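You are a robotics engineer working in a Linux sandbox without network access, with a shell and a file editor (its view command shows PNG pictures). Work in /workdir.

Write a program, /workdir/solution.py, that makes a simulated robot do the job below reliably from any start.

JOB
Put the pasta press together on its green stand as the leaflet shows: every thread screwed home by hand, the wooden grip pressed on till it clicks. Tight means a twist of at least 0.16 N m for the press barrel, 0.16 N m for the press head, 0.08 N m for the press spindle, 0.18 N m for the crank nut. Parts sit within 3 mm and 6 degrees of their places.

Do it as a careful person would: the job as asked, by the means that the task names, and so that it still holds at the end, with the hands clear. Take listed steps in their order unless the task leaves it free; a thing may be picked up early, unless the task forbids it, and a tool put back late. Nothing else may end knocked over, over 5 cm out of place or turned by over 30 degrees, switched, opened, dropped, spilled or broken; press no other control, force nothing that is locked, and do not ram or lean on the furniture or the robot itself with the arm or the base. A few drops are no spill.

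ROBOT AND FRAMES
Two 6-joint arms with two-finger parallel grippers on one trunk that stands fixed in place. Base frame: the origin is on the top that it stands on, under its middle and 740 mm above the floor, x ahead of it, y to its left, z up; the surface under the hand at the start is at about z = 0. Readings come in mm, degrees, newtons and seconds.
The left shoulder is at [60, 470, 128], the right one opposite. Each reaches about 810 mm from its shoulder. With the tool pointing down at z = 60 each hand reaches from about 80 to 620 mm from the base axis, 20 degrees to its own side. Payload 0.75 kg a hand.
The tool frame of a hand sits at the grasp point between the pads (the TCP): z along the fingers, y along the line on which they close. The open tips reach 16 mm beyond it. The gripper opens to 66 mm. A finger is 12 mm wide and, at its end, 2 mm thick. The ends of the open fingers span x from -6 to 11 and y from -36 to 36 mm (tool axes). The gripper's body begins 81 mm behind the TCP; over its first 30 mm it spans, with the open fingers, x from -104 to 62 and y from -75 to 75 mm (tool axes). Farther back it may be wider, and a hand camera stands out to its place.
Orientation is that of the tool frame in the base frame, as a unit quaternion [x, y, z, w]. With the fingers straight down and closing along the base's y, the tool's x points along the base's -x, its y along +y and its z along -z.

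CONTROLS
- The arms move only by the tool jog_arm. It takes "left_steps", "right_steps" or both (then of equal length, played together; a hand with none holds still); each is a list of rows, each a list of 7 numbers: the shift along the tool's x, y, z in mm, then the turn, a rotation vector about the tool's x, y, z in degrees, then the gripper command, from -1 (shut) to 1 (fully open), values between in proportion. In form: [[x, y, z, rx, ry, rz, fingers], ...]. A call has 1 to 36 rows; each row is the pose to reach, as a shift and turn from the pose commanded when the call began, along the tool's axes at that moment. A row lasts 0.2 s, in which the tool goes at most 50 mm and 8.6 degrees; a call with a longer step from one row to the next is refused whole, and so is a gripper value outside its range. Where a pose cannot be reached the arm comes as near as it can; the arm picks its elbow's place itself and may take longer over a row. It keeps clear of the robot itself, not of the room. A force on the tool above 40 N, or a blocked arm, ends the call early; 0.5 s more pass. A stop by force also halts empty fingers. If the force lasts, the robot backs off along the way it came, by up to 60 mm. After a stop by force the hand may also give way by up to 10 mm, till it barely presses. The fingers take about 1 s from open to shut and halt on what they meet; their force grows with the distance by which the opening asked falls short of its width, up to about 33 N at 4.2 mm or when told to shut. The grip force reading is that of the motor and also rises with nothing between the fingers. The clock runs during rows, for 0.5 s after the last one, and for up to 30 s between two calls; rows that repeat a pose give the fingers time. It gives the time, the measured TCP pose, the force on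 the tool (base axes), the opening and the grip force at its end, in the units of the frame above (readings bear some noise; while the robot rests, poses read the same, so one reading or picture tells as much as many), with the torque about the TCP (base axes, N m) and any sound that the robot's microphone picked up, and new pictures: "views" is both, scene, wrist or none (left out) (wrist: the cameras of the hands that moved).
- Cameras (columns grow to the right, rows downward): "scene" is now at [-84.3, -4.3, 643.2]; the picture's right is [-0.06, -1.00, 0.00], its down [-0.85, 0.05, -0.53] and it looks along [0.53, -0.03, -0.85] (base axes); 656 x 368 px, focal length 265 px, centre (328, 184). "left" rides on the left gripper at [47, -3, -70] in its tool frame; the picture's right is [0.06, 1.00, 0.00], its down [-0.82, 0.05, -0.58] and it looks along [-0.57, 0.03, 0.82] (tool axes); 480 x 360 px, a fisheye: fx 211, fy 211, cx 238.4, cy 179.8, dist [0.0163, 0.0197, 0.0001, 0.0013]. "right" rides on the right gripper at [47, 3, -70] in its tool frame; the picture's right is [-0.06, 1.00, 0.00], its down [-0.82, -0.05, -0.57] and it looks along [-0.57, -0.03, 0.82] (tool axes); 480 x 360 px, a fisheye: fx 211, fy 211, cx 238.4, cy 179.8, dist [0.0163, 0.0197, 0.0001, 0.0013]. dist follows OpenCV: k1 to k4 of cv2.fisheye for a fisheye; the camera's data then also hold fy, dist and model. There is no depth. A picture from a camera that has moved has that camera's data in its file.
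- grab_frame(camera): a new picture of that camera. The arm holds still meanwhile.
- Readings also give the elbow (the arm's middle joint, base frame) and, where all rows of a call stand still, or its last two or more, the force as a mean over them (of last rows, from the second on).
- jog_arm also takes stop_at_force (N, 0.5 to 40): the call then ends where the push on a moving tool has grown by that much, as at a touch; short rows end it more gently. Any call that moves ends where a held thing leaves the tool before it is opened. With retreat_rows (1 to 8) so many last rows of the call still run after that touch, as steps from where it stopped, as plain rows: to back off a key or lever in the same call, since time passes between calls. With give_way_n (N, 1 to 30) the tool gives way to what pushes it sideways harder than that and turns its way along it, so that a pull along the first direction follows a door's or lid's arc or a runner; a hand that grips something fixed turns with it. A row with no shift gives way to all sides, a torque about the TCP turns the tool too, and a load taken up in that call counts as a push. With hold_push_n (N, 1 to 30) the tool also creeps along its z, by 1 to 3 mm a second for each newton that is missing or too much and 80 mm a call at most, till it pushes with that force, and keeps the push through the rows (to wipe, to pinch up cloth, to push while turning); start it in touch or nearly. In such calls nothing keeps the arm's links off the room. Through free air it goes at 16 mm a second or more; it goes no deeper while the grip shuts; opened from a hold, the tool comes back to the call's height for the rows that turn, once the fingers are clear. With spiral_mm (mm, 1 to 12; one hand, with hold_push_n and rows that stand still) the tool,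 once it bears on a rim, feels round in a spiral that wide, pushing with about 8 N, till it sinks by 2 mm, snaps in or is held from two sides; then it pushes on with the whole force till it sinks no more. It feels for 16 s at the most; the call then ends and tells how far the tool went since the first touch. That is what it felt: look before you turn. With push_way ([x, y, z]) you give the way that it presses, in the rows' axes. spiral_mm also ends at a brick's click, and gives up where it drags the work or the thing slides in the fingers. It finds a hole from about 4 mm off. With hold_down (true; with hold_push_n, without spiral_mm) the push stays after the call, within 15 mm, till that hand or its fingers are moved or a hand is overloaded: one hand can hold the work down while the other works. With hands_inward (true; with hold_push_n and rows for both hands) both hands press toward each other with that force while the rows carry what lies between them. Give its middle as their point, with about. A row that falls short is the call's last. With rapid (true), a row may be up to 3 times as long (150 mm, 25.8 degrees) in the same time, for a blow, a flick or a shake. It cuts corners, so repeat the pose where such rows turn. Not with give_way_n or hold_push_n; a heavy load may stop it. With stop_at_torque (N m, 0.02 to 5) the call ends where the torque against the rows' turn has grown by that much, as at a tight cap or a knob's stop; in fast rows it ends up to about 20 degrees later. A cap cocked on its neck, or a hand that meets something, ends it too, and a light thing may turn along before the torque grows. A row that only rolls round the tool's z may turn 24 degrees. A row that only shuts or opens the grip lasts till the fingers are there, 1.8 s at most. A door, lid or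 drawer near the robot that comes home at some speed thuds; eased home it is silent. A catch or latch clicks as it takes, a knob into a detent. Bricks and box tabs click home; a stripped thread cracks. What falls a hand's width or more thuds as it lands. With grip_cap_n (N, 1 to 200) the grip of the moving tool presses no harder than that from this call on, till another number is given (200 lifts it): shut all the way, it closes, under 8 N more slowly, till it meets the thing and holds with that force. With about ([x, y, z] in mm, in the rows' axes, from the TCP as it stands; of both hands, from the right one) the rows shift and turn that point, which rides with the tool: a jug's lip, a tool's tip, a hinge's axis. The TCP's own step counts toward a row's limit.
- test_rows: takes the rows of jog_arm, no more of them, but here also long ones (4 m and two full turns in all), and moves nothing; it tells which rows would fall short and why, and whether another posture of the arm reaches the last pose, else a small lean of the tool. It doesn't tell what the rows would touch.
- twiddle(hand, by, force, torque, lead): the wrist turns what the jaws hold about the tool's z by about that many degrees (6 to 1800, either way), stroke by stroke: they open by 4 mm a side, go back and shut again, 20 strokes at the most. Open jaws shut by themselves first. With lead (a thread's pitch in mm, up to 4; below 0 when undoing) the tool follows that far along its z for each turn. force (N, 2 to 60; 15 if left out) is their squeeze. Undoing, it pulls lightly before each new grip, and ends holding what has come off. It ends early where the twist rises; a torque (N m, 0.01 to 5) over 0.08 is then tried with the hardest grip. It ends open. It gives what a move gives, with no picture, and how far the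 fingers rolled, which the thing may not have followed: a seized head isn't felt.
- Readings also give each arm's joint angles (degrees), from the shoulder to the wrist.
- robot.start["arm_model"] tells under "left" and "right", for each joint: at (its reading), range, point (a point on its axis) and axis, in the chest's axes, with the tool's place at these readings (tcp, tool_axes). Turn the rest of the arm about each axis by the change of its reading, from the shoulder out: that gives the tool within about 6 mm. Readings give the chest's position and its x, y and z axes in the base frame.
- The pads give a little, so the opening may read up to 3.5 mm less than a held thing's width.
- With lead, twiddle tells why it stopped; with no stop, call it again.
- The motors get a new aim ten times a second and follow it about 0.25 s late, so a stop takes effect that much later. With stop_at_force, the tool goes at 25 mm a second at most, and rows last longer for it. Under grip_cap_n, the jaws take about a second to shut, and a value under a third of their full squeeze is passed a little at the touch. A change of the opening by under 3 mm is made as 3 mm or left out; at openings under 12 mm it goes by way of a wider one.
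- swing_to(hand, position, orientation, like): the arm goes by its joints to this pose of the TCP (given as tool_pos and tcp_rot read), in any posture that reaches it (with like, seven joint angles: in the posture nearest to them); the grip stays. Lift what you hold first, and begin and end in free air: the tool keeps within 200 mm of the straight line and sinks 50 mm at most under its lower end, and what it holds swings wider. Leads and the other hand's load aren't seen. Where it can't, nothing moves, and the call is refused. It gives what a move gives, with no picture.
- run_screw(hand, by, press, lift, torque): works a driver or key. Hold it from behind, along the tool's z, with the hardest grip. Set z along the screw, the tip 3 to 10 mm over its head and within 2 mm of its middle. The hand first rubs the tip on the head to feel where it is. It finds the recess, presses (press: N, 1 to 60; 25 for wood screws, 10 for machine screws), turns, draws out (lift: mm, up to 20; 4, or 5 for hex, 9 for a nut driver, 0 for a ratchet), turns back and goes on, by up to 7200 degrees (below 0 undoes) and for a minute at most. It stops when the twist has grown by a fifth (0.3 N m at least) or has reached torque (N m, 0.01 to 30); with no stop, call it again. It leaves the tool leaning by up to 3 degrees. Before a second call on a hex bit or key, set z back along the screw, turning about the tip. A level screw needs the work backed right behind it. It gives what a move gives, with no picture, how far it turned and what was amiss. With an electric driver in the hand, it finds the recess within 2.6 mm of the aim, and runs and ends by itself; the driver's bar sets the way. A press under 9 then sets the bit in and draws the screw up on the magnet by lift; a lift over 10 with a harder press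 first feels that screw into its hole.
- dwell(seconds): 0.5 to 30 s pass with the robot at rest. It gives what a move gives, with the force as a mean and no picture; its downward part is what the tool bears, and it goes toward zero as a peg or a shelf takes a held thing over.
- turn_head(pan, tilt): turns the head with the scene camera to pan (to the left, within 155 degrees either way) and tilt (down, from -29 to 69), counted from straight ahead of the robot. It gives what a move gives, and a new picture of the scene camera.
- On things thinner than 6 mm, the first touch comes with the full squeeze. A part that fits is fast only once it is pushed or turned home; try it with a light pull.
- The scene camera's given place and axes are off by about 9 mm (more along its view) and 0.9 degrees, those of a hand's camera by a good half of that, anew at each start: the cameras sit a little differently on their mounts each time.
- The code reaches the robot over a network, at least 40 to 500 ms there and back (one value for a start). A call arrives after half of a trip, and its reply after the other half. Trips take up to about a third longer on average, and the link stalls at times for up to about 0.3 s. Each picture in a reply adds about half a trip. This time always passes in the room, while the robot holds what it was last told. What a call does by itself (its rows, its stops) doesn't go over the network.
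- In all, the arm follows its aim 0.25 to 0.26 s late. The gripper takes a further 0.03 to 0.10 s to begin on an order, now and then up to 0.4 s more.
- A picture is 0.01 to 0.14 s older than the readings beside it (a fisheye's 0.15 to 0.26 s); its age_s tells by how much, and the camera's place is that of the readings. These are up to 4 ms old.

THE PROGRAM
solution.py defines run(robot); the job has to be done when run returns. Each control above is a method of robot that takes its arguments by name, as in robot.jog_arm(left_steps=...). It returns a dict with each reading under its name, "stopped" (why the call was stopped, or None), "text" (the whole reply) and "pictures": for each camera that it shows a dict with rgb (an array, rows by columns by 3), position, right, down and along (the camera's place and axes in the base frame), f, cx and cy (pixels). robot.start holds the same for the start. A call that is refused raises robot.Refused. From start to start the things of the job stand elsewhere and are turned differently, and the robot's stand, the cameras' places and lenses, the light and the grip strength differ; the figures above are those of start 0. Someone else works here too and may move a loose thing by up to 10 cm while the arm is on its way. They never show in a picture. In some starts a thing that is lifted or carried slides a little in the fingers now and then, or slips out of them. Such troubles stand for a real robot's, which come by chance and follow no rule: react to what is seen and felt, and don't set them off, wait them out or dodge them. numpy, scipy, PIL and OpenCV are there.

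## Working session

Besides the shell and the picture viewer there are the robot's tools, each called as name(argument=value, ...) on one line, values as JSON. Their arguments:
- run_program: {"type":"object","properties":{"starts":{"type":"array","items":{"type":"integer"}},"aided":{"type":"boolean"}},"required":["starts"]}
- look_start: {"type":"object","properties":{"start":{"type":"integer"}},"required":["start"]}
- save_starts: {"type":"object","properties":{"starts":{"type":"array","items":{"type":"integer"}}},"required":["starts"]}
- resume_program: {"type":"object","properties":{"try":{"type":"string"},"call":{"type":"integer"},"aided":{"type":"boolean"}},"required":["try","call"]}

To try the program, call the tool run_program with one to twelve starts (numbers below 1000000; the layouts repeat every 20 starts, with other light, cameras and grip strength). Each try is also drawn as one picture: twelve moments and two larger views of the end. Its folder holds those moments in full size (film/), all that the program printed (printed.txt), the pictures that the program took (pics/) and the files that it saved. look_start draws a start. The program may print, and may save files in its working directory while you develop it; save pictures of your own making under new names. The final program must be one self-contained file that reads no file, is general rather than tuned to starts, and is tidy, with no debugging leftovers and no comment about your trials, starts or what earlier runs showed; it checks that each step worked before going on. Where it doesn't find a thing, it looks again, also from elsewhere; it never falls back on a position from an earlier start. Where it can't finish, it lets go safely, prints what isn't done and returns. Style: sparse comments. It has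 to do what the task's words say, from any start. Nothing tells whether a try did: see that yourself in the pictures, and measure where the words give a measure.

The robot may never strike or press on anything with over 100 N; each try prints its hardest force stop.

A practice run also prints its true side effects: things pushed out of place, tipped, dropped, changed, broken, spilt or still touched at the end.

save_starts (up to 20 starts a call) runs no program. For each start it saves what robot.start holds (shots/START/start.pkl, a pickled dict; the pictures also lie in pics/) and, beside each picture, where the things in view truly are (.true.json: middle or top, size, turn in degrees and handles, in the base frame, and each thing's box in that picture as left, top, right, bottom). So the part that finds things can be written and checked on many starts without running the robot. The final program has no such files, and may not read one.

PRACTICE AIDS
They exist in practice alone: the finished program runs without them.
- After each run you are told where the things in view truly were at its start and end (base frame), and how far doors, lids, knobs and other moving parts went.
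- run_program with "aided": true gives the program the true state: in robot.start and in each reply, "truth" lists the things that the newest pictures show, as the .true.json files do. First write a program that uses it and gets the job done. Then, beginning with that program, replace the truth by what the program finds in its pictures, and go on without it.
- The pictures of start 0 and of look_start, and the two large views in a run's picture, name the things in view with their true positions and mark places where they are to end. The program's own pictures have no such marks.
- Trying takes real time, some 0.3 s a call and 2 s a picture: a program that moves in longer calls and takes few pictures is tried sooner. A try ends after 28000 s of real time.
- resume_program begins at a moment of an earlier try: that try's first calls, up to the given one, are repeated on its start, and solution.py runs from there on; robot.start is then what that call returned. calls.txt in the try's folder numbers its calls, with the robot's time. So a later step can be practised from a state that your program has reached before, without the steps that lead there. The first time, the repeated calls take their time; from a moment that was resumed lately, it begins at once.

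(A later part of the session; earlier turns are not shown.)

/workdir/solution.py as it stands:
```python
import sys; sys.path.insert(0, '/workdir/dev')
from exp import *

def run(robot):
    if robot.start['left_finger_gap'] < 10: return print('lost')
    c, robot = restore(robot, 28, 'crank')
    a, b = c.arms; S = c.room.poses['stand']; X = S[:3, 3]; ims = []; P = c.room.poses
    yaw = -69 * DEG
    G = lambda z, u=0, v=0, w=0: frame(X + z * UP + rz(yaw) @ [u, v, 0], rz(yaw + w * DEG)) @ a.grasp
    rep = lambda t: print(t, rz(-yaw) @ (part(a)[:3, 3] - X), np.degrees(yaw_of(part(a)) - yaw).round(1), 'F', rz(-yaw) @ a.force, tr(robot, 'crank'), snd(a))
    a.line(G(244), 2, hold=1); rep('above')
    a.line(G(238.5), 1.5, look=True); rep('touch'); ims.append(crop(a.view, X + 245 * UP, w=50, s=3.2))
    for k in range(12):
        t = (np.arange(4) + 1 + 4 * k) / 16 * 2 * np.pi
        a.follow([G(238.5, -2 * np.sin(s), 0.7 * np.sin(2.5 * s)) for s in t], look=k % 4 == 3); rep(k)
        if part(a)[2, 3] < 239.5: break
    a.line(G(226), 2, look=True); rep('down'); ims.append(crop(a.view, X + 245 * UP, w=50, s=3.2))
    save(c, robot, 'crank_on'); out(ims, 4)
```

```bash
cd /workdir && ls -la && wc -l dev/*.py solution.py
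```

```text
total 44
drwxr-xr-x  8 agent agent 4096 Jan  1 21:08 .
drwxr-xr-x 22 root  root  4096 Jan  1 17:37 ..
drwxr-xr-x  4 agent agent 4096 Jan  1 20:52 dev
drwxr-xr-x  2 agent agent 4096 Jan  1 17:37 pics
drwxr-xr-x 44 agent agent 4096 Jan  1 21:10 runs
drwxr-xr-x 22 agent agent 4096 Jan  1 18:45 shots
-rw-r--r--  1 agent agent 1073 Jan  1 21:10 solution.py
drwxr-xr-x  3 agent agent 4096 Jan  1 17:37 start0
drwxr-xr-x  2 agent agent 4096 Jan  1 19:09 v
   34 dev/arm0.py
   96 dev/ba.py
   56 dev/boot.py
   38 dev/devtools.py
   92 dev/exp.py
   83 dev/kin.py
   29 dev/logger.py
  121 dev/m1_geometry.py
  177 dev/m2_shapes.py
  346 dev/m3_vision.py
  207 dev/m4_motion.py
  160 dev/m5_survey.py
   80 dev/m6_handling.py
   31 dev/models0.py
   22 dev/sheet.py
   23 dev/t1.py
   10 dev/t2.py
   32 dev/t3.py
   11 dev/t4.py
   38 dev/t5.py
   16 dev/t6.py
  154 dev/vis0.py
   18 solution.py
 1874 total
```

```bash
cd /workdir && cat dev/m1_geometry.py dev/m2_shapes.py
```

```text
from functools import lru_cache

import cv2
import numpy as np
from scipy.optimize import least_squares
from scipy.spatial import ConvexHull
from scipy.spatial.transform import Rotation

DEG = np.pi / 180
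UP = np.array([0.0, 0.0, 1.0])


# ---------------------------------------------------------------- poses and kinematics

def unit(v):
    return v / np.maximum(np.linalg.norm(v, axis=-1, keepdims=True), 1e-9)


def wrap(angle, period=2 * np.pi):
    return (angle + period / 2) % period - period / 2


def ry(a):
    c, s = np.cos(a), np.sin(a)
    return np.array([[c, 0, s], [0, 1, 0], [-s, 0, c]])


def rz(a):
    c, s = np.cos(a), np.sin(a)
    return np.array([[c, -s, 0], [s, c, 0], [0, 0, 1]])


def rotation(vector):
    return cv2.Rodrigues(np.array(vector, float))[0]


def frame(p=(0, 0, 0), R=np.eye(3)):
    T = np.eye(4)
    T[:3, :3], T[:3, 3] = R, p
    return T


def inv(T):
    return frame(-T[:3, :3].T @ T[:3, 3], T[:3, :3].T)


def carry(T, X):
    return np.asarray(X, float) @ T[:3, :3].T + T[:3, 3]


def shifted(T, by):
    return frame(T[:3, 3] + by, T[:3, :3])


def nudged(T, twist):
    """T shifted and turned about its own origin, in the outer frame's axes."""
    return frame(T[:3, 3] + twist[:3], rotation(twist[3:]) @ T[:3, :3])


def between(A, B):
    """The twist that nudges A into B."""
    return np.r_[B[:3, 3] - A[:3, 3], Rotation.from_matrix(B[:3, :3] @ A[:3, :3].T).as_rotvec()]


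def spun(T, centre, angle):
    """T turned about the vertical through centre."""
    return frame(centre + rz(angle) @ (T[:3, 3] - centre), rz(angle) @ T[:3, :3])


def yaw_of(T):
    return np.arctan2(T[1, 0] - T[0, 1], T[0, 0] + T[1, 1])


def pointing(azimuth, lean):
    """Fingers down, their tips leaning toward the azimuth."""
    return rz(azimuth) @ ry(np.pi - lean)


SIDE = {'left': 1.0, 'right': -1.0}
UPPER_ARM, FOREARM, HAND, BEND = 305.94, 300.0, 199.75, 11.31 * DEG
JOINT_LOW = np.array([-170, -95, 28, -165, 18, -168]) * DEG
JOINT_HIGH = np.array([170, 65, 160, 165, 121, 168]) * DEG


def shoulder(hand):
    return np.array([60.0, 470.0 * SIDE[hand], 128.0])


class Linkage:
    """An arm's kinematics, in its usual elbow-up posture."""

    def __init__(self, hand, shift=0.0):
        self.mirror, self.base = -SIDE[hand], shoulder(hand) + shift

    def chain(self, q):
        """The tool's pose, a point on each joint's axis, and the axes."""
        m, base = self.mirror, self.base
        turret = rz(m * q[0])
        elbow = base + turret @ ry(q[1] + BEND)[:, 2] * UPPER_ARM
        fore = turret @ ry(q[1] + q[2]) @ rz(m * q[3])
        wrist = elbow + fore[:, 2] * FOREARM
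        R = fore @ ry(q[4]) @ rz(m * q[5])
        axes = np.array([m * UP, turret[:, 1], turret[:, 1], m * fore[:, 2], fore[:, 1], m * R[:, 2]])
        return frame(wrist + R[:, 2] * HAND, R), np.array([base, base, elbow, elbow, wrist, wrist]), axes

    def forward(self, q):
        return self.chain(q)[0]

    def inverse(self, T):
        m, d = self.mirror, T[:3, 3] - T[:3, 2] * HAND - self.base
        c = np.clip((d @ d - UPPER_ARM ** 2 - FOREARM ** 2) / (2 * UPPER_ARM * FOREARM), -1, 1)
        bend, azimuth = np.arccos(c), np.arctan2(d[1], d[0])
        rise = np.arctan2(np.hypot(d[0], d[1]), d[2]) - np.arctan2(FOREARM * np.sin(bend), UPPER_ARM + FOREARM * c)
        M = (rz(azimuth) @ ry(rise + bend)).T @ T[:3, :3]
        return np.array([m * azimuth, rise - BEND, bend + BEND, m * np.arctan2(M[1, 2], M[0, 2]),
                         np.arccos(np.clip(M[2, 2], -1, 1)), m * np.arctan2(M[2, 1], -M[2, 0])])


def leeway(q):
    """How far the joints are from the ends of their useful range."""
    return np.minimum(q - JOINT_LOW, JOINT_HIGH - q).min()
from m1_geometry import *


# ---------------------------------------------------------------- shapes, for seeing and for keeping clear

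def stretch(a, b, out, step):
    n = max(1, int(np.linalg.norm(b - a) / step))
    return a + (b - a) * ((np.arange(n) + 0.5) / n)[:, None], np.tile(unit(b - a), (n, 1)), np.tile(out, (n, 1))


def circle(x, y, r, z, step):
    a = np.linspace(0, 2 * np.pi, max(10, int(2 * np.pi * r / step)), endpoint=False)
    out = np.stack([np.cos(a), np.sin(a), 0 * a], 1)
    return out * r + [x, y, z], np.stack([-out[:, 1], out[:, 0], 0 * a], 1), out


class Hull:
    def __init__(self, corners):
        corners = np.array(corners, float)
        hull = ConvexHull(corners)
        N = hull.equations[:, :3]
        self.planes, self.faces = np.unique(hull.equations.round(6), axis=0), corners[hull.simplices]
        self.edges = [(*corners[np.delete(hull.simplices[i], k)], N[i], N[j])
                      for i, near in enumerate(hull.neighbors) for k, j in enumerate(near)
                      if j > i and N[i] @ N[j] < 0.999]

    def enter(self, eye, rays):
        rate, gap = rays @ self.planes[:, :3].T, -(self.planes[:, :3] @ eye + self.planes[:, 3])
        t = gap / np.where(np.abs(rate) < 1e-9, 1e-9, rate)
        first, last = np.where(rate < 0, t, 0).max(1), np.where(rate >= 0, t, np.inf).min(1)
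        return np.where((first <= last) & (last > 0), first, np.inf)

    def outline(self, eye, step):
        for a, b, m, n in self.edges:
            if (m @ (eye - a) > 0) != (n @ (eye - a) > 0):
                yield stretch(a, b, m + n, step)

    def distance(self, X):
        return (X @ self.planes[:, :3].T + self.planes[:, 3]).max(1)

    def points(self, step):
        found = []
        for face in self.faces:
            a, b, c = np.roll(face, -1 - np.argmax(np.linalg.norm(face - np.roll(face, 1, 0), axis=1)), 0)
            n, m = (int(np.linalg.norm(v - a) / step) + 1 for v in (b, c))
            found += [a + (b - a) * i / n + (c - a) * j / m
                      for i in range(n + 1) for j in range(m + 1) if i * m + j * n <= n * m]
        return np.array(found)


class Cone:
    def __init__(self, r0, z0, r1, z1, x=0):
        self.r0, self.z0, self.r1, self.z1, self.x = r0, z0, r1, z1, x
        self.slope = (r1 - r0) / (z1 - z0)

    def radius(self, z):
        return self.r0 + self.slope * (z - self.z0)

    def enter(self, eye, rays):
        dz = np.where(np.abs(rays[:, 2]) < 1e-9, 1e-9, rays[:, 2])
        first, last = np.sort([(self.z0 - eye[2]) / dz, (self.z1 - eye[2]) / dz], axis=0)
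        first = np.maximum(first, 0)
        x, y, r = eye[0] - self.x, eye[1], self.radius(eye[2])
        A = rays[:, 0] ** 2 + rays[:, 1] ** 2 - (self.slope * dz) ** 2 + 1e-12
        B = x * rays[:, 0] + y * rays[:, 1] - r * self.slope * dz
        C = x * x + y * y - r * r
        root = B * B - A * C
        side = np.where(root >= 0, (-B - np.sqrt(np.abs(root))) / A, np.inf)
        t = np.where(A * first ** 2 + 2 * B * first + C <= 0, first, side)
        return np.where((t >= first) & (t <= last), t, np.inf)

    def outline(self, eye, step):
        for r, z, cap in ((self.r0, self.z0, -1), (self.r1, self.z1, 1)):
            X, along, out = circle(self.x, 0, r, z, step)
            side = unit(out - self.slope * UP)
            keep = (((eye - X) * side).sum(1) > 0) != (cap * (eye[2] - z) > 0)
            yield X[keep], along[keep], side[keep] + cap * UP
        x, y = eye[0] - self.x, eye[1]
        ratio = self.radius(eye[2]) / max(np.hypot(x, y), 1e-9)
        if abs(ratio) < 1:
            for a in np.arctan2(y, x) + np.arccos(ratio) * np.array([-1, 1]):
                out = np.array([np.cos(a), np.sin(a), 0])
                yield stretch(out * self.r0 + [self.x, 0, self.z0], out * self.r1 + [self.x, 0, self.z1],
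                              out - self.slope * UP, step)

    def distance(self, X):
        side = np.hypot(X[:, 0] - self.x, X[:, 1]) - self.radius(np.clip(X[:, 2], self.z0, self.z1))
        end = np.maximum(self.z0 - X[:, 2], X[:, 2] - self.z1)
        return np.where((side > 0) & (end > 0), np.hypot(side, end), np.maximum(side, end))

    def points(self, step):
        heights = np.linspace(self.z0, self.z1, int((self.z1 - self.z0) / step) + 2)
        return np.vstack([circle(self.x, 0, self.radius(z), z, step)[0] for z in heights])


def turned(*profile):
    return [Cone(*a, *b) for a, b in zip(profile, profile[1:]) if b[1] > a[1]]


def box(x0, x1, y0, y1, z0, z1):
    return Hull([(x, y, z) for x in (x0, x1) for y in (y0, y1) for z in (z0, z1)])


class Shape:
    """Convex pieces, with rings and lines drawn on them. Blind pieces hide things but show no edges."""

    def __init__(self, pieces, rings=(), lines=(), blind=(), step=18):
        self.pieces, self.rings, self.lines = list(pieces), rings, lines
        self.solids = self.pieces + list(blind)
        self.cloud = np.unique(np.vstack([piece.points(step) for piece in self.solids]).round(1), axis=0)
        self.middle = (self.cloud.min(0) + self.cloud.max(0)) / 2
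        self.size = np.linalg.norm(self.cloud - self.middle, axis=1).max() + 1

    def enter(self, eye, rays):
        return np.min([piece.enter(eye, rays) for piece in self.solids], axis=0)

    def distance(self, X):
        return np.min([piece.distance(X) for piece in self.solids], axis=0)

    def outline(self, eye, step):
        """Visible edge points, their directions, their outward normals, and which lie on the silhouette."""
        rims = [s for piece in self.pieces for s in piece.outline(eye, step)]
        marks = [circle(*ring, step) for ring in self.rings]
        marks += [stretch(np.array(a, float), np.array(b, float), np.ones(3), step) for a, b in self.lines]
        X, along, out = (np.concatenate(a) for a in zip(*rims, *marks))
        drawn = np.arange(len(X)) >= sum(len(s[0]) for s in rims)
        normal = unit(np.cross(X - eye, along))
        normal *= np.where((normal * out).sum(1) < 0, -1, 1)[:, None]
        far = np.linalg.norm(X - eye, axis=1)
        behind = self.enter(eye, unit(X + np.where(drawn[:, None], 0, 0.4) * normal - eye))
        keep = behind > far + np.where(drawn, -1, 8)
        return X[keep], along[keep], normal[keep], np.isinf(behind[keep])


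def fingertips(gap):
    """The fingers' edges near their tips, as the hand's own camera sees them."""
    trace = np.array([(13.8, 13.4, -10), (8.8, 1.2, 15.9), (8.8, 0, 15.9), (-1.25, 0, 15.9), (-10.3, 2.5, -10)])
    sides = [(trace + [0, gap / 2, 0]) * [1, side, 1] for side in (-1, 1)]
    return Shape([], lines=[(t[i], t[i + 1]) for t in sides for i in (0, 2, 3)], blind=[box(-1, 1, -1, 1, -1, 1)])


@lru_cache(None)
def fingers(gap):
    tip, middle = (16.3, (-1.7, 9.2), (-0.3, 1.7)), (-10, (-11, 14.3), (2, 13.9))
    root, rail = (-45, (-28, 22), (4, 28)), (-76, (-34, 24), (4, 30))
    return Shape([Hull([(x, side * (gap / 2 + y), z) for z, xs, ys in sections for x in xs for y in ys])
                  for side in (-1, 1) for sections in ((tip, middle), (middle, root), (root, rail))], step=14)


GRIPPER = Shape([box(-34, 34, -77, 77, -105, -75), box(-37, 28, -36, 36, -215, -105),
                 box(-117, -34, -32, 32, -130, -95), box(34, 64, -12, 12, -92, -66)], step=24)

SQUARE = [(5.9, 5.9, 10.9), (-5.9, 5.9, 10.9), (-5.9, -5.9, 10.9), (5.9, -5.9, 10.9)]
CRANK_THROW = 75.8
SHAPES = {
    'die': Shape(turned((20.65, 0), (20.65, 15.3), (19.9, 16))),
    'barrel': Shape(turned((29.7, 0), (29.7, 12.5), (22.6, 29.2), (22.6, 55.7), (23.2, 55.7), (23.2, 85),
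                           (23.3, 85), (23.3, 104.7))),
    'piston': Shape(turned((18.7, 0), (18.7, 61), (17.7, 62))),
    'head': Shape(turned((28, 0), (28.7, 0.7), (28.7, 18.7), (25.5, 21.1), (13.1, 21.1), (13.1, 33.8)),
                  rings=[(0, 0, 7.9, 33.8)]),
    'spindle': Shape(turned((5.3, 0), (6.35, 1.5), (6.35, 41), (12.5, 41), (12.5, 59)) + turned((3.4, 70.3), (3.4, 84.3)),
                     blind=turned((7.2, 59), (7.2, 70.3))),
    'crank': Shape([Cone(14.5, 0, 14.5, 10.9), box(0, 86.9, -8.1, 8.1, 0, 10.2),
                    Cone(3.7, 10.2, 3.7, 29.8, x=CRANK_THROW)], lines=list(zip(SQUARE, SQUARE[1:] + SQUARE[:1]))),
    'nut': Shape(turned((11.7, 0), (12.7, 1), (12.7, 13), (11.7, 14)), rings=[(0, 0, 3.6, 14)]),
    'grip': Shape(turned((8.3, 0), (9.6, 15), (12.2, 34.4), (11.8, 45.5), (8.2, 52))),
    'holder': Shape(turned((30.6, 0), (31.6, 1), (31.6, 31), (30.6, 32)), rings=[(0, 0, 7.4, 32)]),
    'stand': Shape([box(-59.05, 59.05, -86.9, 86.9, 0, 10.2), Cone(25.4, 82.4, 25.4, 94), Cone(40, 68.2, 40, 82.4),
                    box(-18.6, 18.6, 53.5, 68.8, 10.2, 81), box(-18.6, 18.6, -68.8, -53.5, 10.2, 81)],
                   rings=[(x, y, 7, 12.4) for x in (-46.15, 46.15) for y in (-74.15, 74.15)],
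                   blind=[box(-15, 15, -60, 60, 68.2, 82.4)]),
    'leaflet': Shape([Hull([(x + dx, y, z) for x, z in ((0, 0), (135, 265)) for dx in (0, 3) for y in (-210, 210)])]),
    'mast': Shape([Cone(58, 0, 58, 50), Hull([(x + dx, y, z) for x, z in ((0, 0), (-70, 640))
                                              for dx in (-30, 30) for y in (-30, 30)])]),
    'foot': Shape(turned((110, 0), (110, 25), (70, 25), (70, 170))),
}
```

```bash
cd /workdir && cat dev/m3_vision.py
```

```text
from m2_shapes import *


# ---------------------------------------------------------------- pictures

def sample(image, uv):
    flat = np.asarray(uv, np.float32).reshape(len(uv), -1, 2)
    found = cv2.remap(image, flat[..., 0], flat[..., 1], cv2.INTER_LINEAR, borderMode=cv2.BORDER_REPLICATE)
    return found.reshape(*uv.shape[:-1], -1)


class View:
    """A picture of a hand's camera, placed by the arm's calibration."""

    def __init__(self, arm, picture):
        self.arm, self.rgb, self.q, self.gap = arm, picture['rgb'], arm.read_joints, arm.gap
        self.focal = np.array([picture['f'], picture['fy']])
        self.centre = np.array([picture['cx'], picture['cy']])
        self.bend = np.array([*picture['dist'][::-1], 1.0])
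        self.fingers = fingers(round(self.gap))
        r, g, b = np.moveaxis(self.rgb.astype(np.float32) / 130, 2, 0)
        self.features = np.dstack([(r + g + b) / 3, 1.6 * (r - g), 0.8 * (r + g) - 1.6 * b])
        self.place()
        self.masks = colours(self)

    def place(self):
        self.tool = self.arm.links.forward(self.q + self.arm.errors[:6])
        self.pose = self.tool @ nudged(self.arm.mount, self.arm.errors[6:12])
        self.eye = self.pose[:3, 3]

    def project(self, X):
        v = (np.asarray(X, float) - self.eye) @ self.pose[:3, :3]
        r = np.maximum(np.hypot(v[..., 0], v[..., 1]), 1e-9)
        angle = np.arctan2(r, v[..., 2])
        return v[..., :2] * (angle * np.polyval(self.bend, angle ** 2) / r)[..., None] * self.focal + self.centre

    def rays(self, uv):
        m = (np.asarray(uv, float) - self.centre) / self.focal
        angle = r = np.maximum(np.hypot(m[..., 0], m[..., 1]), 1e-9)
        for _ in range(8):
            angle = r / np.polyval(self.bend, angle ** 2)
        return np.concatenate([m * (np.sin(angle) / r)[..., None], np.cos(angle)[..., None]], -1) @ self.pose[:3, :3].T

    def point_at(self, uv, z):
        rays = self.rays(uv)
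        return self.eye + rays * (z - self.eye[2]) / np.minimum(rays[..., 2:], -1e-3)

    def inside(self, uv):
        corner = np.array(self.rgb.shape[1::-1])
        return ((uv > 3) & (uv < corner - 4)).all(-1) & (np.linalg.norm(uv - self.centre, axis=-1) < 222)

    def depth(self, rays, bodies):
        """How far each ray runs before it meets one of the (shape, pose) bodies."""
        depth = np.full(len(rays), np.inf)
        for shape, T in bodies:
            to = carry(T, shape.middle) - self.eye
            near = rays @ to > np.sqrt(to @ to - shape.size ** 2) if to @ to > shape.size ** 2 else depth > 0
            if near.any():
                depth[near] = np.minimum(depth[near], shape.enter(carry(inv(T), self.eye), rays[near] @ T[:3, :3]))
        return depth

    def free(self, bodies):
        """A mask of the pixels that show neither the fingers nor these bodies."""
        height, width = self.rgb.shape[:2]
        grid = np.dstack(np.meshgrid(np.arange(1.5, width, 4), np.arange(1.5, height, 4)))
        uv = grid.reshape(-1, 2)
        free = self.inside(uv) & np.isinf(self.depth(self.rays(uv), list(bodies) + [(self.fingers, self.tool)]))
        return cv2.resize(free.reshape(grid.shape[:2]).astype(np.float32), (width, height))

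    def step(self, shape, T):
        return 3.2 * np.linalg.norm(carry(T, shape.middle) - self.eye) / self.focal[0]

    def contour(self, shape, T, others):
        """The edges that this view shows of a body: points, pixels moved per mm, pixels, normals, silhouette."""
        X, along, out, outer = shape.outline(carry(inv(T), self.eye), self.step(shape, T))
        X, along, out = carry(T, X), along @ T[:3, :3].T, out @ T[:3, :3].T
        uv, far = self.project(X), np.linalg.norm(X - self.eye, axis=1)
        keep = self.inside(uv)
        for side in (-1, 1):
            keep &= self.depth(unit(X + side * out * far[:, None] / 130 - self.eye), others) > far - 1 + 3 * (side > 0)
        normal = unit(self.project(X + 0.1 * along) - uv)[:, ::-1] * [1, -1]
        gain = ((self.project(X + 0.1 * out) - uv) * normal).sum(1)[:, None] * 10
        return X[keep], (out * np.abs(gain))[keep], uv[keep], (normal * np.sign(gain))[keep], outer[keep]

    def edges(self, uv, normal, reach):
        """Offsets and weights of the edges found along each normal."""
        s = np.arange(-reach - 1, reach + 1.01, 0.5)
        across = (normal[:, ::-1] * [1, -1])[:, None, None] * np.array([-1.3, 0, 1.3])[:, None]
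        f = sample(self.features, uv[:, None, None] + s[:, None, None] * normal[:, None, None] + across).mean(2)
        slope = np.linalg.norm(f[:, 3:-1] - f[:, 1:-3], axis=2)
        a, b, c = slope[:, :-2], slope[:, 1:-1], slope[:, 2:]
        offset = s[3:-3] + 0.25 * np.clip((c - a) / np.maximum(2 * b - a - c, 1e-6), -1, 1)
        weight = b ** 3 / (b ** 2 + 0.05 ** 2) / np.maximum(slope.max(1, keepdims=True), 1e-6)
        return offset, weight * ((b >= a) & (b > c))


def spread(shift, turn, axes=np.eye(3), about=(0, 0, 0)):
    """Columns of twists that say how far a pose may be off: mm along the axes, degrees about them through a point."""
    basis = np.zeros((6, 6))
    basis[:3, :3], basis[3:, 3:] = axes * shift, axes * turn * DEG
    basis[:3, 3:] = np.cross(about, basis[3:, 3:].T).T
    return basis


class Fit:
    """A body's pose, fitted to the edges in a view from a guess with a given spread."""

    def __init__(self, view, shape, guess, basis, others=(), reach=6, hidden=True):
        others = list(others) + [(view.fingers, view.tool)] * hidden
        self.view, self.camera, self.shape, self.pose, self.others = view, view.pose, shape, guess, others
        self.score, self.count, self.covariance = 0.0, 0, basis @ basis.T
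        x = np.zeros(basis.shape[1])
        for span in [r for r in (24, 12, 6) if r <= reach] + [3, 3]:
            X, gain, uv, normal, _ = view.contour(shape, self.pose, others)
            if len(X) < 8:
                self.score = 0.0
                return
            J = np.hstack([gain, np.cross(X - self.pose[:3, 3], gain)]) @ basis
            offset, weight = view.edges(uv, normal, span)
            step = np.zeros(len(x))
            for width in span * np.array([0.55, 0.42, 0.33, 0.27]):
                p = weight * np.exp(-0.5 * ((offset - (J @ step)[:, None]) / width) ** 2)
                total = p.sum(1)
                trust = total / (total + 0.08) / width ** 2 / 3
                H = (J.T * trust) @ J + np.eye(len(x))
                step = np.linalg.solve(H, (J.T * trust) @ ((p * offset).sum(1) / np.maximum(total, 1e-9)) - x)
            x += step
            self.pose = nudged(guess, basis @ x)
        self.score, self.count = np.minimum(total * 1.5, 1).mean(), len(X)
        self.covariance, self.surprise = basis @ np.linalg.solve(H, basis.T), np.linalg.norm(x)


def fuse(fits):
    """The mean pose of several fits, each trusted where it is sure."""
    floor = spread(0.5, 0.2)
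    weights = [np.linalg.inv(fit.covariance + floor @ floor) for fit in fits]
    pull = sum(w @ between(fits[0].pose, fit.pose) for w, fit in zip(weights, fits))
    return nudged(fits[0].pose, np.linalg.solve(sum(weights), pull))


# ---------------------------------------------------------------- finding things

# Each loose thing's colour and the ways it can rest on the table: tilt of its axis, height of its origin.
LOOSE = {
    'die': ('copper', [(0, 0)]),
    'barrel': ('brass', [(94, 30.1), (0, 0)]),
    'piston': ('blue', [(0, 0), (90, 18.4)]),
    'head': ('brass', [(0, 0)]),
    'spindle': ('steel', [(90, 12.5)]),
    'crank': ('red', [(0, 0)]),
    'nut': ('brass', [(0, 0)]),
    'grip': ('brown', [(83.6, 8.05)]),
    'holder': ('wood', [(0, 0)]),
}


def over_table(X):
    return (np.abs(X[..., :2] - [280, 0]) < [370, 560]).all(-1)


def colours(view):
    """Masks of the colours of the job's things, judged against the table's colour."""
    f = np.log(cv2.GaussianBlur(view.rgb, (0, 0), 0.7).astype(np.float32) + 6)
    light, red, blue = f.mean(2), f[..., 0] - f[..., 1], f[..., 2] - f[..., 1]
    grid = np.dstack(np.meshgrid(np.arange(0, f.shape[1], 6), np.arange(0, f.shape[0], 6))).reshape(-1, 2)
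    ground = view.inside(grid) & over_table(view.point_at(grid, 0))
    u, v = grid[ground if ground.sum() > 200 else view.inside(grid)].T
    table = light[v, u] >= np.percentile(light[v, u], 70)
    light, red, blue = (c - np.median(c[v[table], u[table]]) for c in (light, red, blue))
    slope = [cv2.Sobel(light, cv2.CV_32F, *order, scale=1 / 8) for order in ((1, 0), (0, 1))]
    shine = cv2.morphologyEx(light, cv2.MORPH_TOPHAT, cv2.getStructuringElement(cv2.MORPH_ELLIPSE, (9, 9)))
    glint = (np.hypot(*[s - cv2.medianBlur(s, 5) for s in slope]) / 0.057 + shine / 0.34) ** 2
    plain = (np.abs(red) < 0.2) & (blue > -0.25)
    return {
        'brass': (blue < -0.36) & (red > 0.0) & (red < -0.6 * blue) & (light > -1.9),
        'copper': (blue < -0.15) & (red > 0.33) & (red < -2.2 * blue) & (red > -0.6 * blue) & (light > -1.3),
        'red': (red > 0.45) & (red > -2.5 * blue),
        'blue': (blue > 0.25) & (red < -0.15) & (light > -1.7),
        'brown': (red > 0.15) & (red < 0.7) & (blue < 0.03) & (red > -1.0 * blue) & (light < -0.5),
        'wood': (red > 0.07) & (red < 0.35) & (blue < -0.08) & (blue > -0.42) & (light > -1.1),
        'green': (red < -0.12) & (blue < 0.12) & (light < -0.4),
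        'steel': glint / (glint + 1) * plain,
    }


def patches(mask, least=12):
    """Pixel coordinates of each patch in a mask."""
    mask = cv2.morphologyEx(mask.astype(np.uint8), cv2.MORPH_OPEN, np.ones((3, 3)))
    count, labels, stats, _ = cv2.connectedComponentsWithStats(cv2.morphologyEx(mask, cv2.MORPH_CLOSE, np.ones((3, 3))))
    return [np.argwhere(labels == i)[:, ::-1] for i in range(1, count) if stats[i, cv2.CC_STAT_AREA] >= least]


def share(view, colour, uv):
    """The share of these pixels that show a colour."""
    uv = uv[view.inside(uv)]
    return sample(view.masks[colour].astype(np.float32), uv).mean() if len(uv) else 0.0


def spot_stand(view):
    """The best fit of the stand round a brass ring on green, in a view that may be off by degrees."""
    fits = []
    for patch in patches(view.masks['brass'], 30):
        ring = view.point_at(patch, 90)
        centre = (ring.min(0) + ring.max(0)) / 2
        if not 38 < np.ptp(ring, axis=0).max() < 80 or not over_table(centre):
            continue
        if share(view, 'green', view.project(circle(*centre[:2], 34, 82, 8)[0])) < 0.45:
            continue
        for yaw in np.array([0, 15, -15, 30, -30, 45, -45, 60, -60, 75, -75, 90]) * DEG:
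            fits.append(Fit(view, SHAPES['stand'], frame(centre * [1, 1, 0], rz(yaw)), spread(10, (4, 4, 6)), reach=12))
            if fits[-1].score > 0.7:
                break
    return max(fits, key=lambda fit: fit.score * min(1, fit.count / 150), default=None)


def spot_leaflet(views, others):
    """The leaflet's pose: a search for its pale face before a darker ground, then a fit of its edges."""
    grid = np.stack(np.meshgrid(np.arange(380, 660, 12.0), np.arange(-330, 331, 12.0), np.arange(-20, 21, 5) * DEG), -1)
    grid = grid.reshape(-1, 3)
    edge = [(y, 1.0, 0, 1) for y in np.linspace(-190, 190, 7)]
    edge += [(210 * side, t, side, 0) for side in (-1, 1) for t in (0.5, 0.7, 0.9)]
    votes = np.zeros(len(grid))
    for view in views:
        grey = np.log(cv2.GaussianBlur(view.features[..., 0], (0, 0), 1.5) + 0.05)
        free = view.free(others)
        shades = []
        for out in (-9, 9):
            x, y, z = np.transpose([(135 * (t + up * out / 297), y + side * out, 265 * (t + up * out / 297))
                                    for y, t, side, up in edge])
            c, s = np.cos(grid[:, 2:]), np.sin(grid[:, 2:])
            uv = view.project(np.stack([grid[:, :1] + c * x - s * y, grid[:, 1:2] + s * x + c * y, z + 0 * c], -1))
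            shades.append(np.where(sample(free, uv)[..., 0] > 0.99, sample(grey, uv)[..., 0], np.nan))
        votes += np.nansum(np.clip(shades[0] - shades[1], 0, 0.5) - 0.2, axis=1)
    x, y, yaw = grid[np.argmax(votes)]
    pose = frame((x, y, 0), rz(yaw))
    for reach in (12, 6):
        fits = [Fit(view, SHAPES['leaflet'], pose, spread((8, 8, 0.5), (0.2, 0.5, 3)), others, reach) for view in views]
        fits = [fit for fit in fits if fit.score > 0.6]
        if sum(fit.count for fit in fits) < 150:
            return None
        pose = fuse(fits)
    return pose


def likeness(name, fit):
    """How well a fit's edges and colours match a thing, and how much of the thing is in view."""
    view, colour = fit.view, LOOSE[name][0]
    _, _, uv, normal, outer = view.contour(fit.shape, fit.pose, fit.others)
    whole = len(fit.shape.outline(carry(inv(fit.pose), view.eye), view.step(fit.shape, fit.pose))[0])
    if outer.sum() < 6:
        return 0.0, 0.0
    uv, normal = uv[outer], normal[outer]
    contrast = share(view, colour, uv - 2.5 * normal) - share(view, colour, uv + 3 * normal)
    return fit.score * np.clip(0.4 + contrast, 0, 1), fit.count / whole


def spot(view, name, others, free, rests=None):
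    """Fits of a loose thing at the patches of its colour, with their likeness."""
    colour, ways = LOOSE[name]
    shape, found = SHAPES[name], []
    for patch in patches(view.masks[colour] & (free > 0.5)):
        for tilt, height in ways[:rests]:
            rest = frame(height * UP, ry(tilt * DEG))
            middle = carry(rest, shape.middle * [1, 1, 0.35 if name == 'crank' else 1])
            ground = view.point_at(patch, middle[2])
            centre = ground.mean(0)
            far = np.linalg.norm(centre - view.eye)
            width = np.linalg.norm(np.ptp(patch, axis=0)) * far / view.focal[0]
            if not over_table(centre) or far > 560 or not 0.9 < width / shape.size < 3.2:
                continue
            long = np.linalg.eigh(np.cov(ground[:, :2].T))[1][:, 1]
            for yaw in np.arctan2(long[1], long[0]) + np.array([0, np.pi] if tilt or name == 'crank' else [0]):
                guess = frame(centre * [1, 1, 0], rz(yaw)) @ shifted(rest, -middle * [1, 1, 0])
                fit = Fit(view, shape, guess, spread((6, 6, 0.7), (0.2, 0.2, 10), about=centre - guess[:3, 3]), others,
                          reach=12 if far < 260 else 6)
                like, part = likeness(name, fit)
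                found.append((like * min(1, part + 0.25), fit))
    return found


def spot_spindle(views, others, centre, half, yaws, cell=2.0):
    """The spindle mirrors the table, so it is found by its glints, in a map drawn from all views."""
    def correlate(image, template):
        return cv2.matchTemplate(image.astype(np.float32), template.astype(np.float32), cv2.TM_CCORR)

    xs, ys = (middle + np.arange(-side - 52, side + 52.1, cell) for middle, side in zip(centre, half))
    ground = np.dstack([*np.meshgrid(xs, ys), np.full((len(ys), len(xs)), 12.5)])
    chart, weights = 0, 0.01
    for view in views:
        uv, far = view.project(ground), np.linalg.norm(ground - view.eye, axis=2)
        free = sample(cv2.erode(view.free(others), np.ones((7, 7))), uv)[..., 0] * view.inside(uv)
        weight = free * (250 * (view.eye[2] - 12.5) / far ** 2) ** 4
        glints = cv2.GaussianBlur(view.masks['steel'], (0, 0), 0.8 * view.focal[0] / far.min())
        chart, weights = chart + weight * sample(glints, uv)[..., 0], weights + weight
    chart = chart / weights
    x, y = np.meshgrid(*[np.arange(-52, 52.1, cell)] * 2)
    best = (0.0, None)
    for yaw in yaws:
        pose = frame(R=rz(yaw) @ ry(np.pi / 2)) @ frame((0, 0, -42))
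        local = carry(inv(pose), np.stack([x, y, 0 * x], -1).reshape(-1, 3))
        gap = SHAPES['spindle'].distance(local)
        look = np.interp(gap, [-2, 2, 7], [1, 0.25, 0]) * np.interp(local[:, 2], [38, 42, 70, 74], [1, 0.7, 0.7, 0.5])
        look, near = look.reshape(x.shape), gap.reshape(x.shape) < 14
        look = (look - look[near].mean()) * near
        power = correlate(chart ** 2, near) - correlate(chart, near) ** 2 / near.sum()
        match = correlate(chart, look / np.linalg.norm(look)) / np.sqrt(np.maximum(power, 0) + 0.06 ** 2 * near.sum())
        j, i = np.unravel_index(match.argmax(), match.shape)
        if match[j, i] > best[0]:
            best = (match[j, i], shifted(pose, (xs[i] + 52, ys[j] + 52, 12.5)))
    return best


# ---------------------------------------------------------------- calibration

# Likely sizes of an arm's errors: joint offsets, the camera mount's shift and turn, the base's shift.
ERROR_SIZE = np.r_[np.array([0.8, 0.5, 0.5, 2.5, 2.5, 2.5]) * DEG, 5, 5, 5, np.full(3, 0.5 * DEG), 8, 6, 1.5]


def calibrate(arms, stand, stand_fits, tip_fits):
    """Solves for each arm's errors, and returns the stand's pose."""
    def sighting(fit, shift, turn):
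        noise = spread(shift, turn, about=fit.camera[:3, 3] - fit.pose[:3, 3])
        weight = np.linalg.inv(np.linalg.cholesky(fit.covariance + noise @ noise.T))
        return fit.view, fit.camera, fit.pose, weight

    def unpack(x):
        errors = {arm: x[3 + 15 * i:18 + 15 * i] * ERROR_SIZE for i, arm in enumerate(arms)}
        return errors, nudged(stand, np.array([x[0] * 30, x[1] * 30, 0, 0, 0, x[2] * 0.1]))

    def misfit(x):
        errors, place = unpack(x)
        mounts = {arm: inv(nudged(arm.mount, errors[arm][6:12])) for arm in arms}
        out = [x]
        for view, camera, seen, weight in stands:
            tool = Linkage(view.arm.hand, errors[view.arm][12:]).forward(view.q + errors[view.arm][:6])
            out.append(weight @ between(seen, camera @ mounts[view.arm] @ inv(tool) @ place))
        for view, camera, seen, weight in tips:
            out.append(weight @ between(seen, camera @ mounts[view.arm]))
        return np.concatenate(out)

    stands, tips = [sighting(fit, 0.4, 0.09) for fit in stand_fits], [sighting(fit, 0.2, 0.1) for fit in tip_fits]
    start = np.concatenate([np.zeros(3)] + [arm.errors / ERROR_SIZE for arm in arms])
    errors, place = unpack(least_squares(misfit, start, loss='soft_l1', f_scale=2, max_nfev=12).x)
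    for arm in arms:
        arm.correct(errors[arm])
    return place
```

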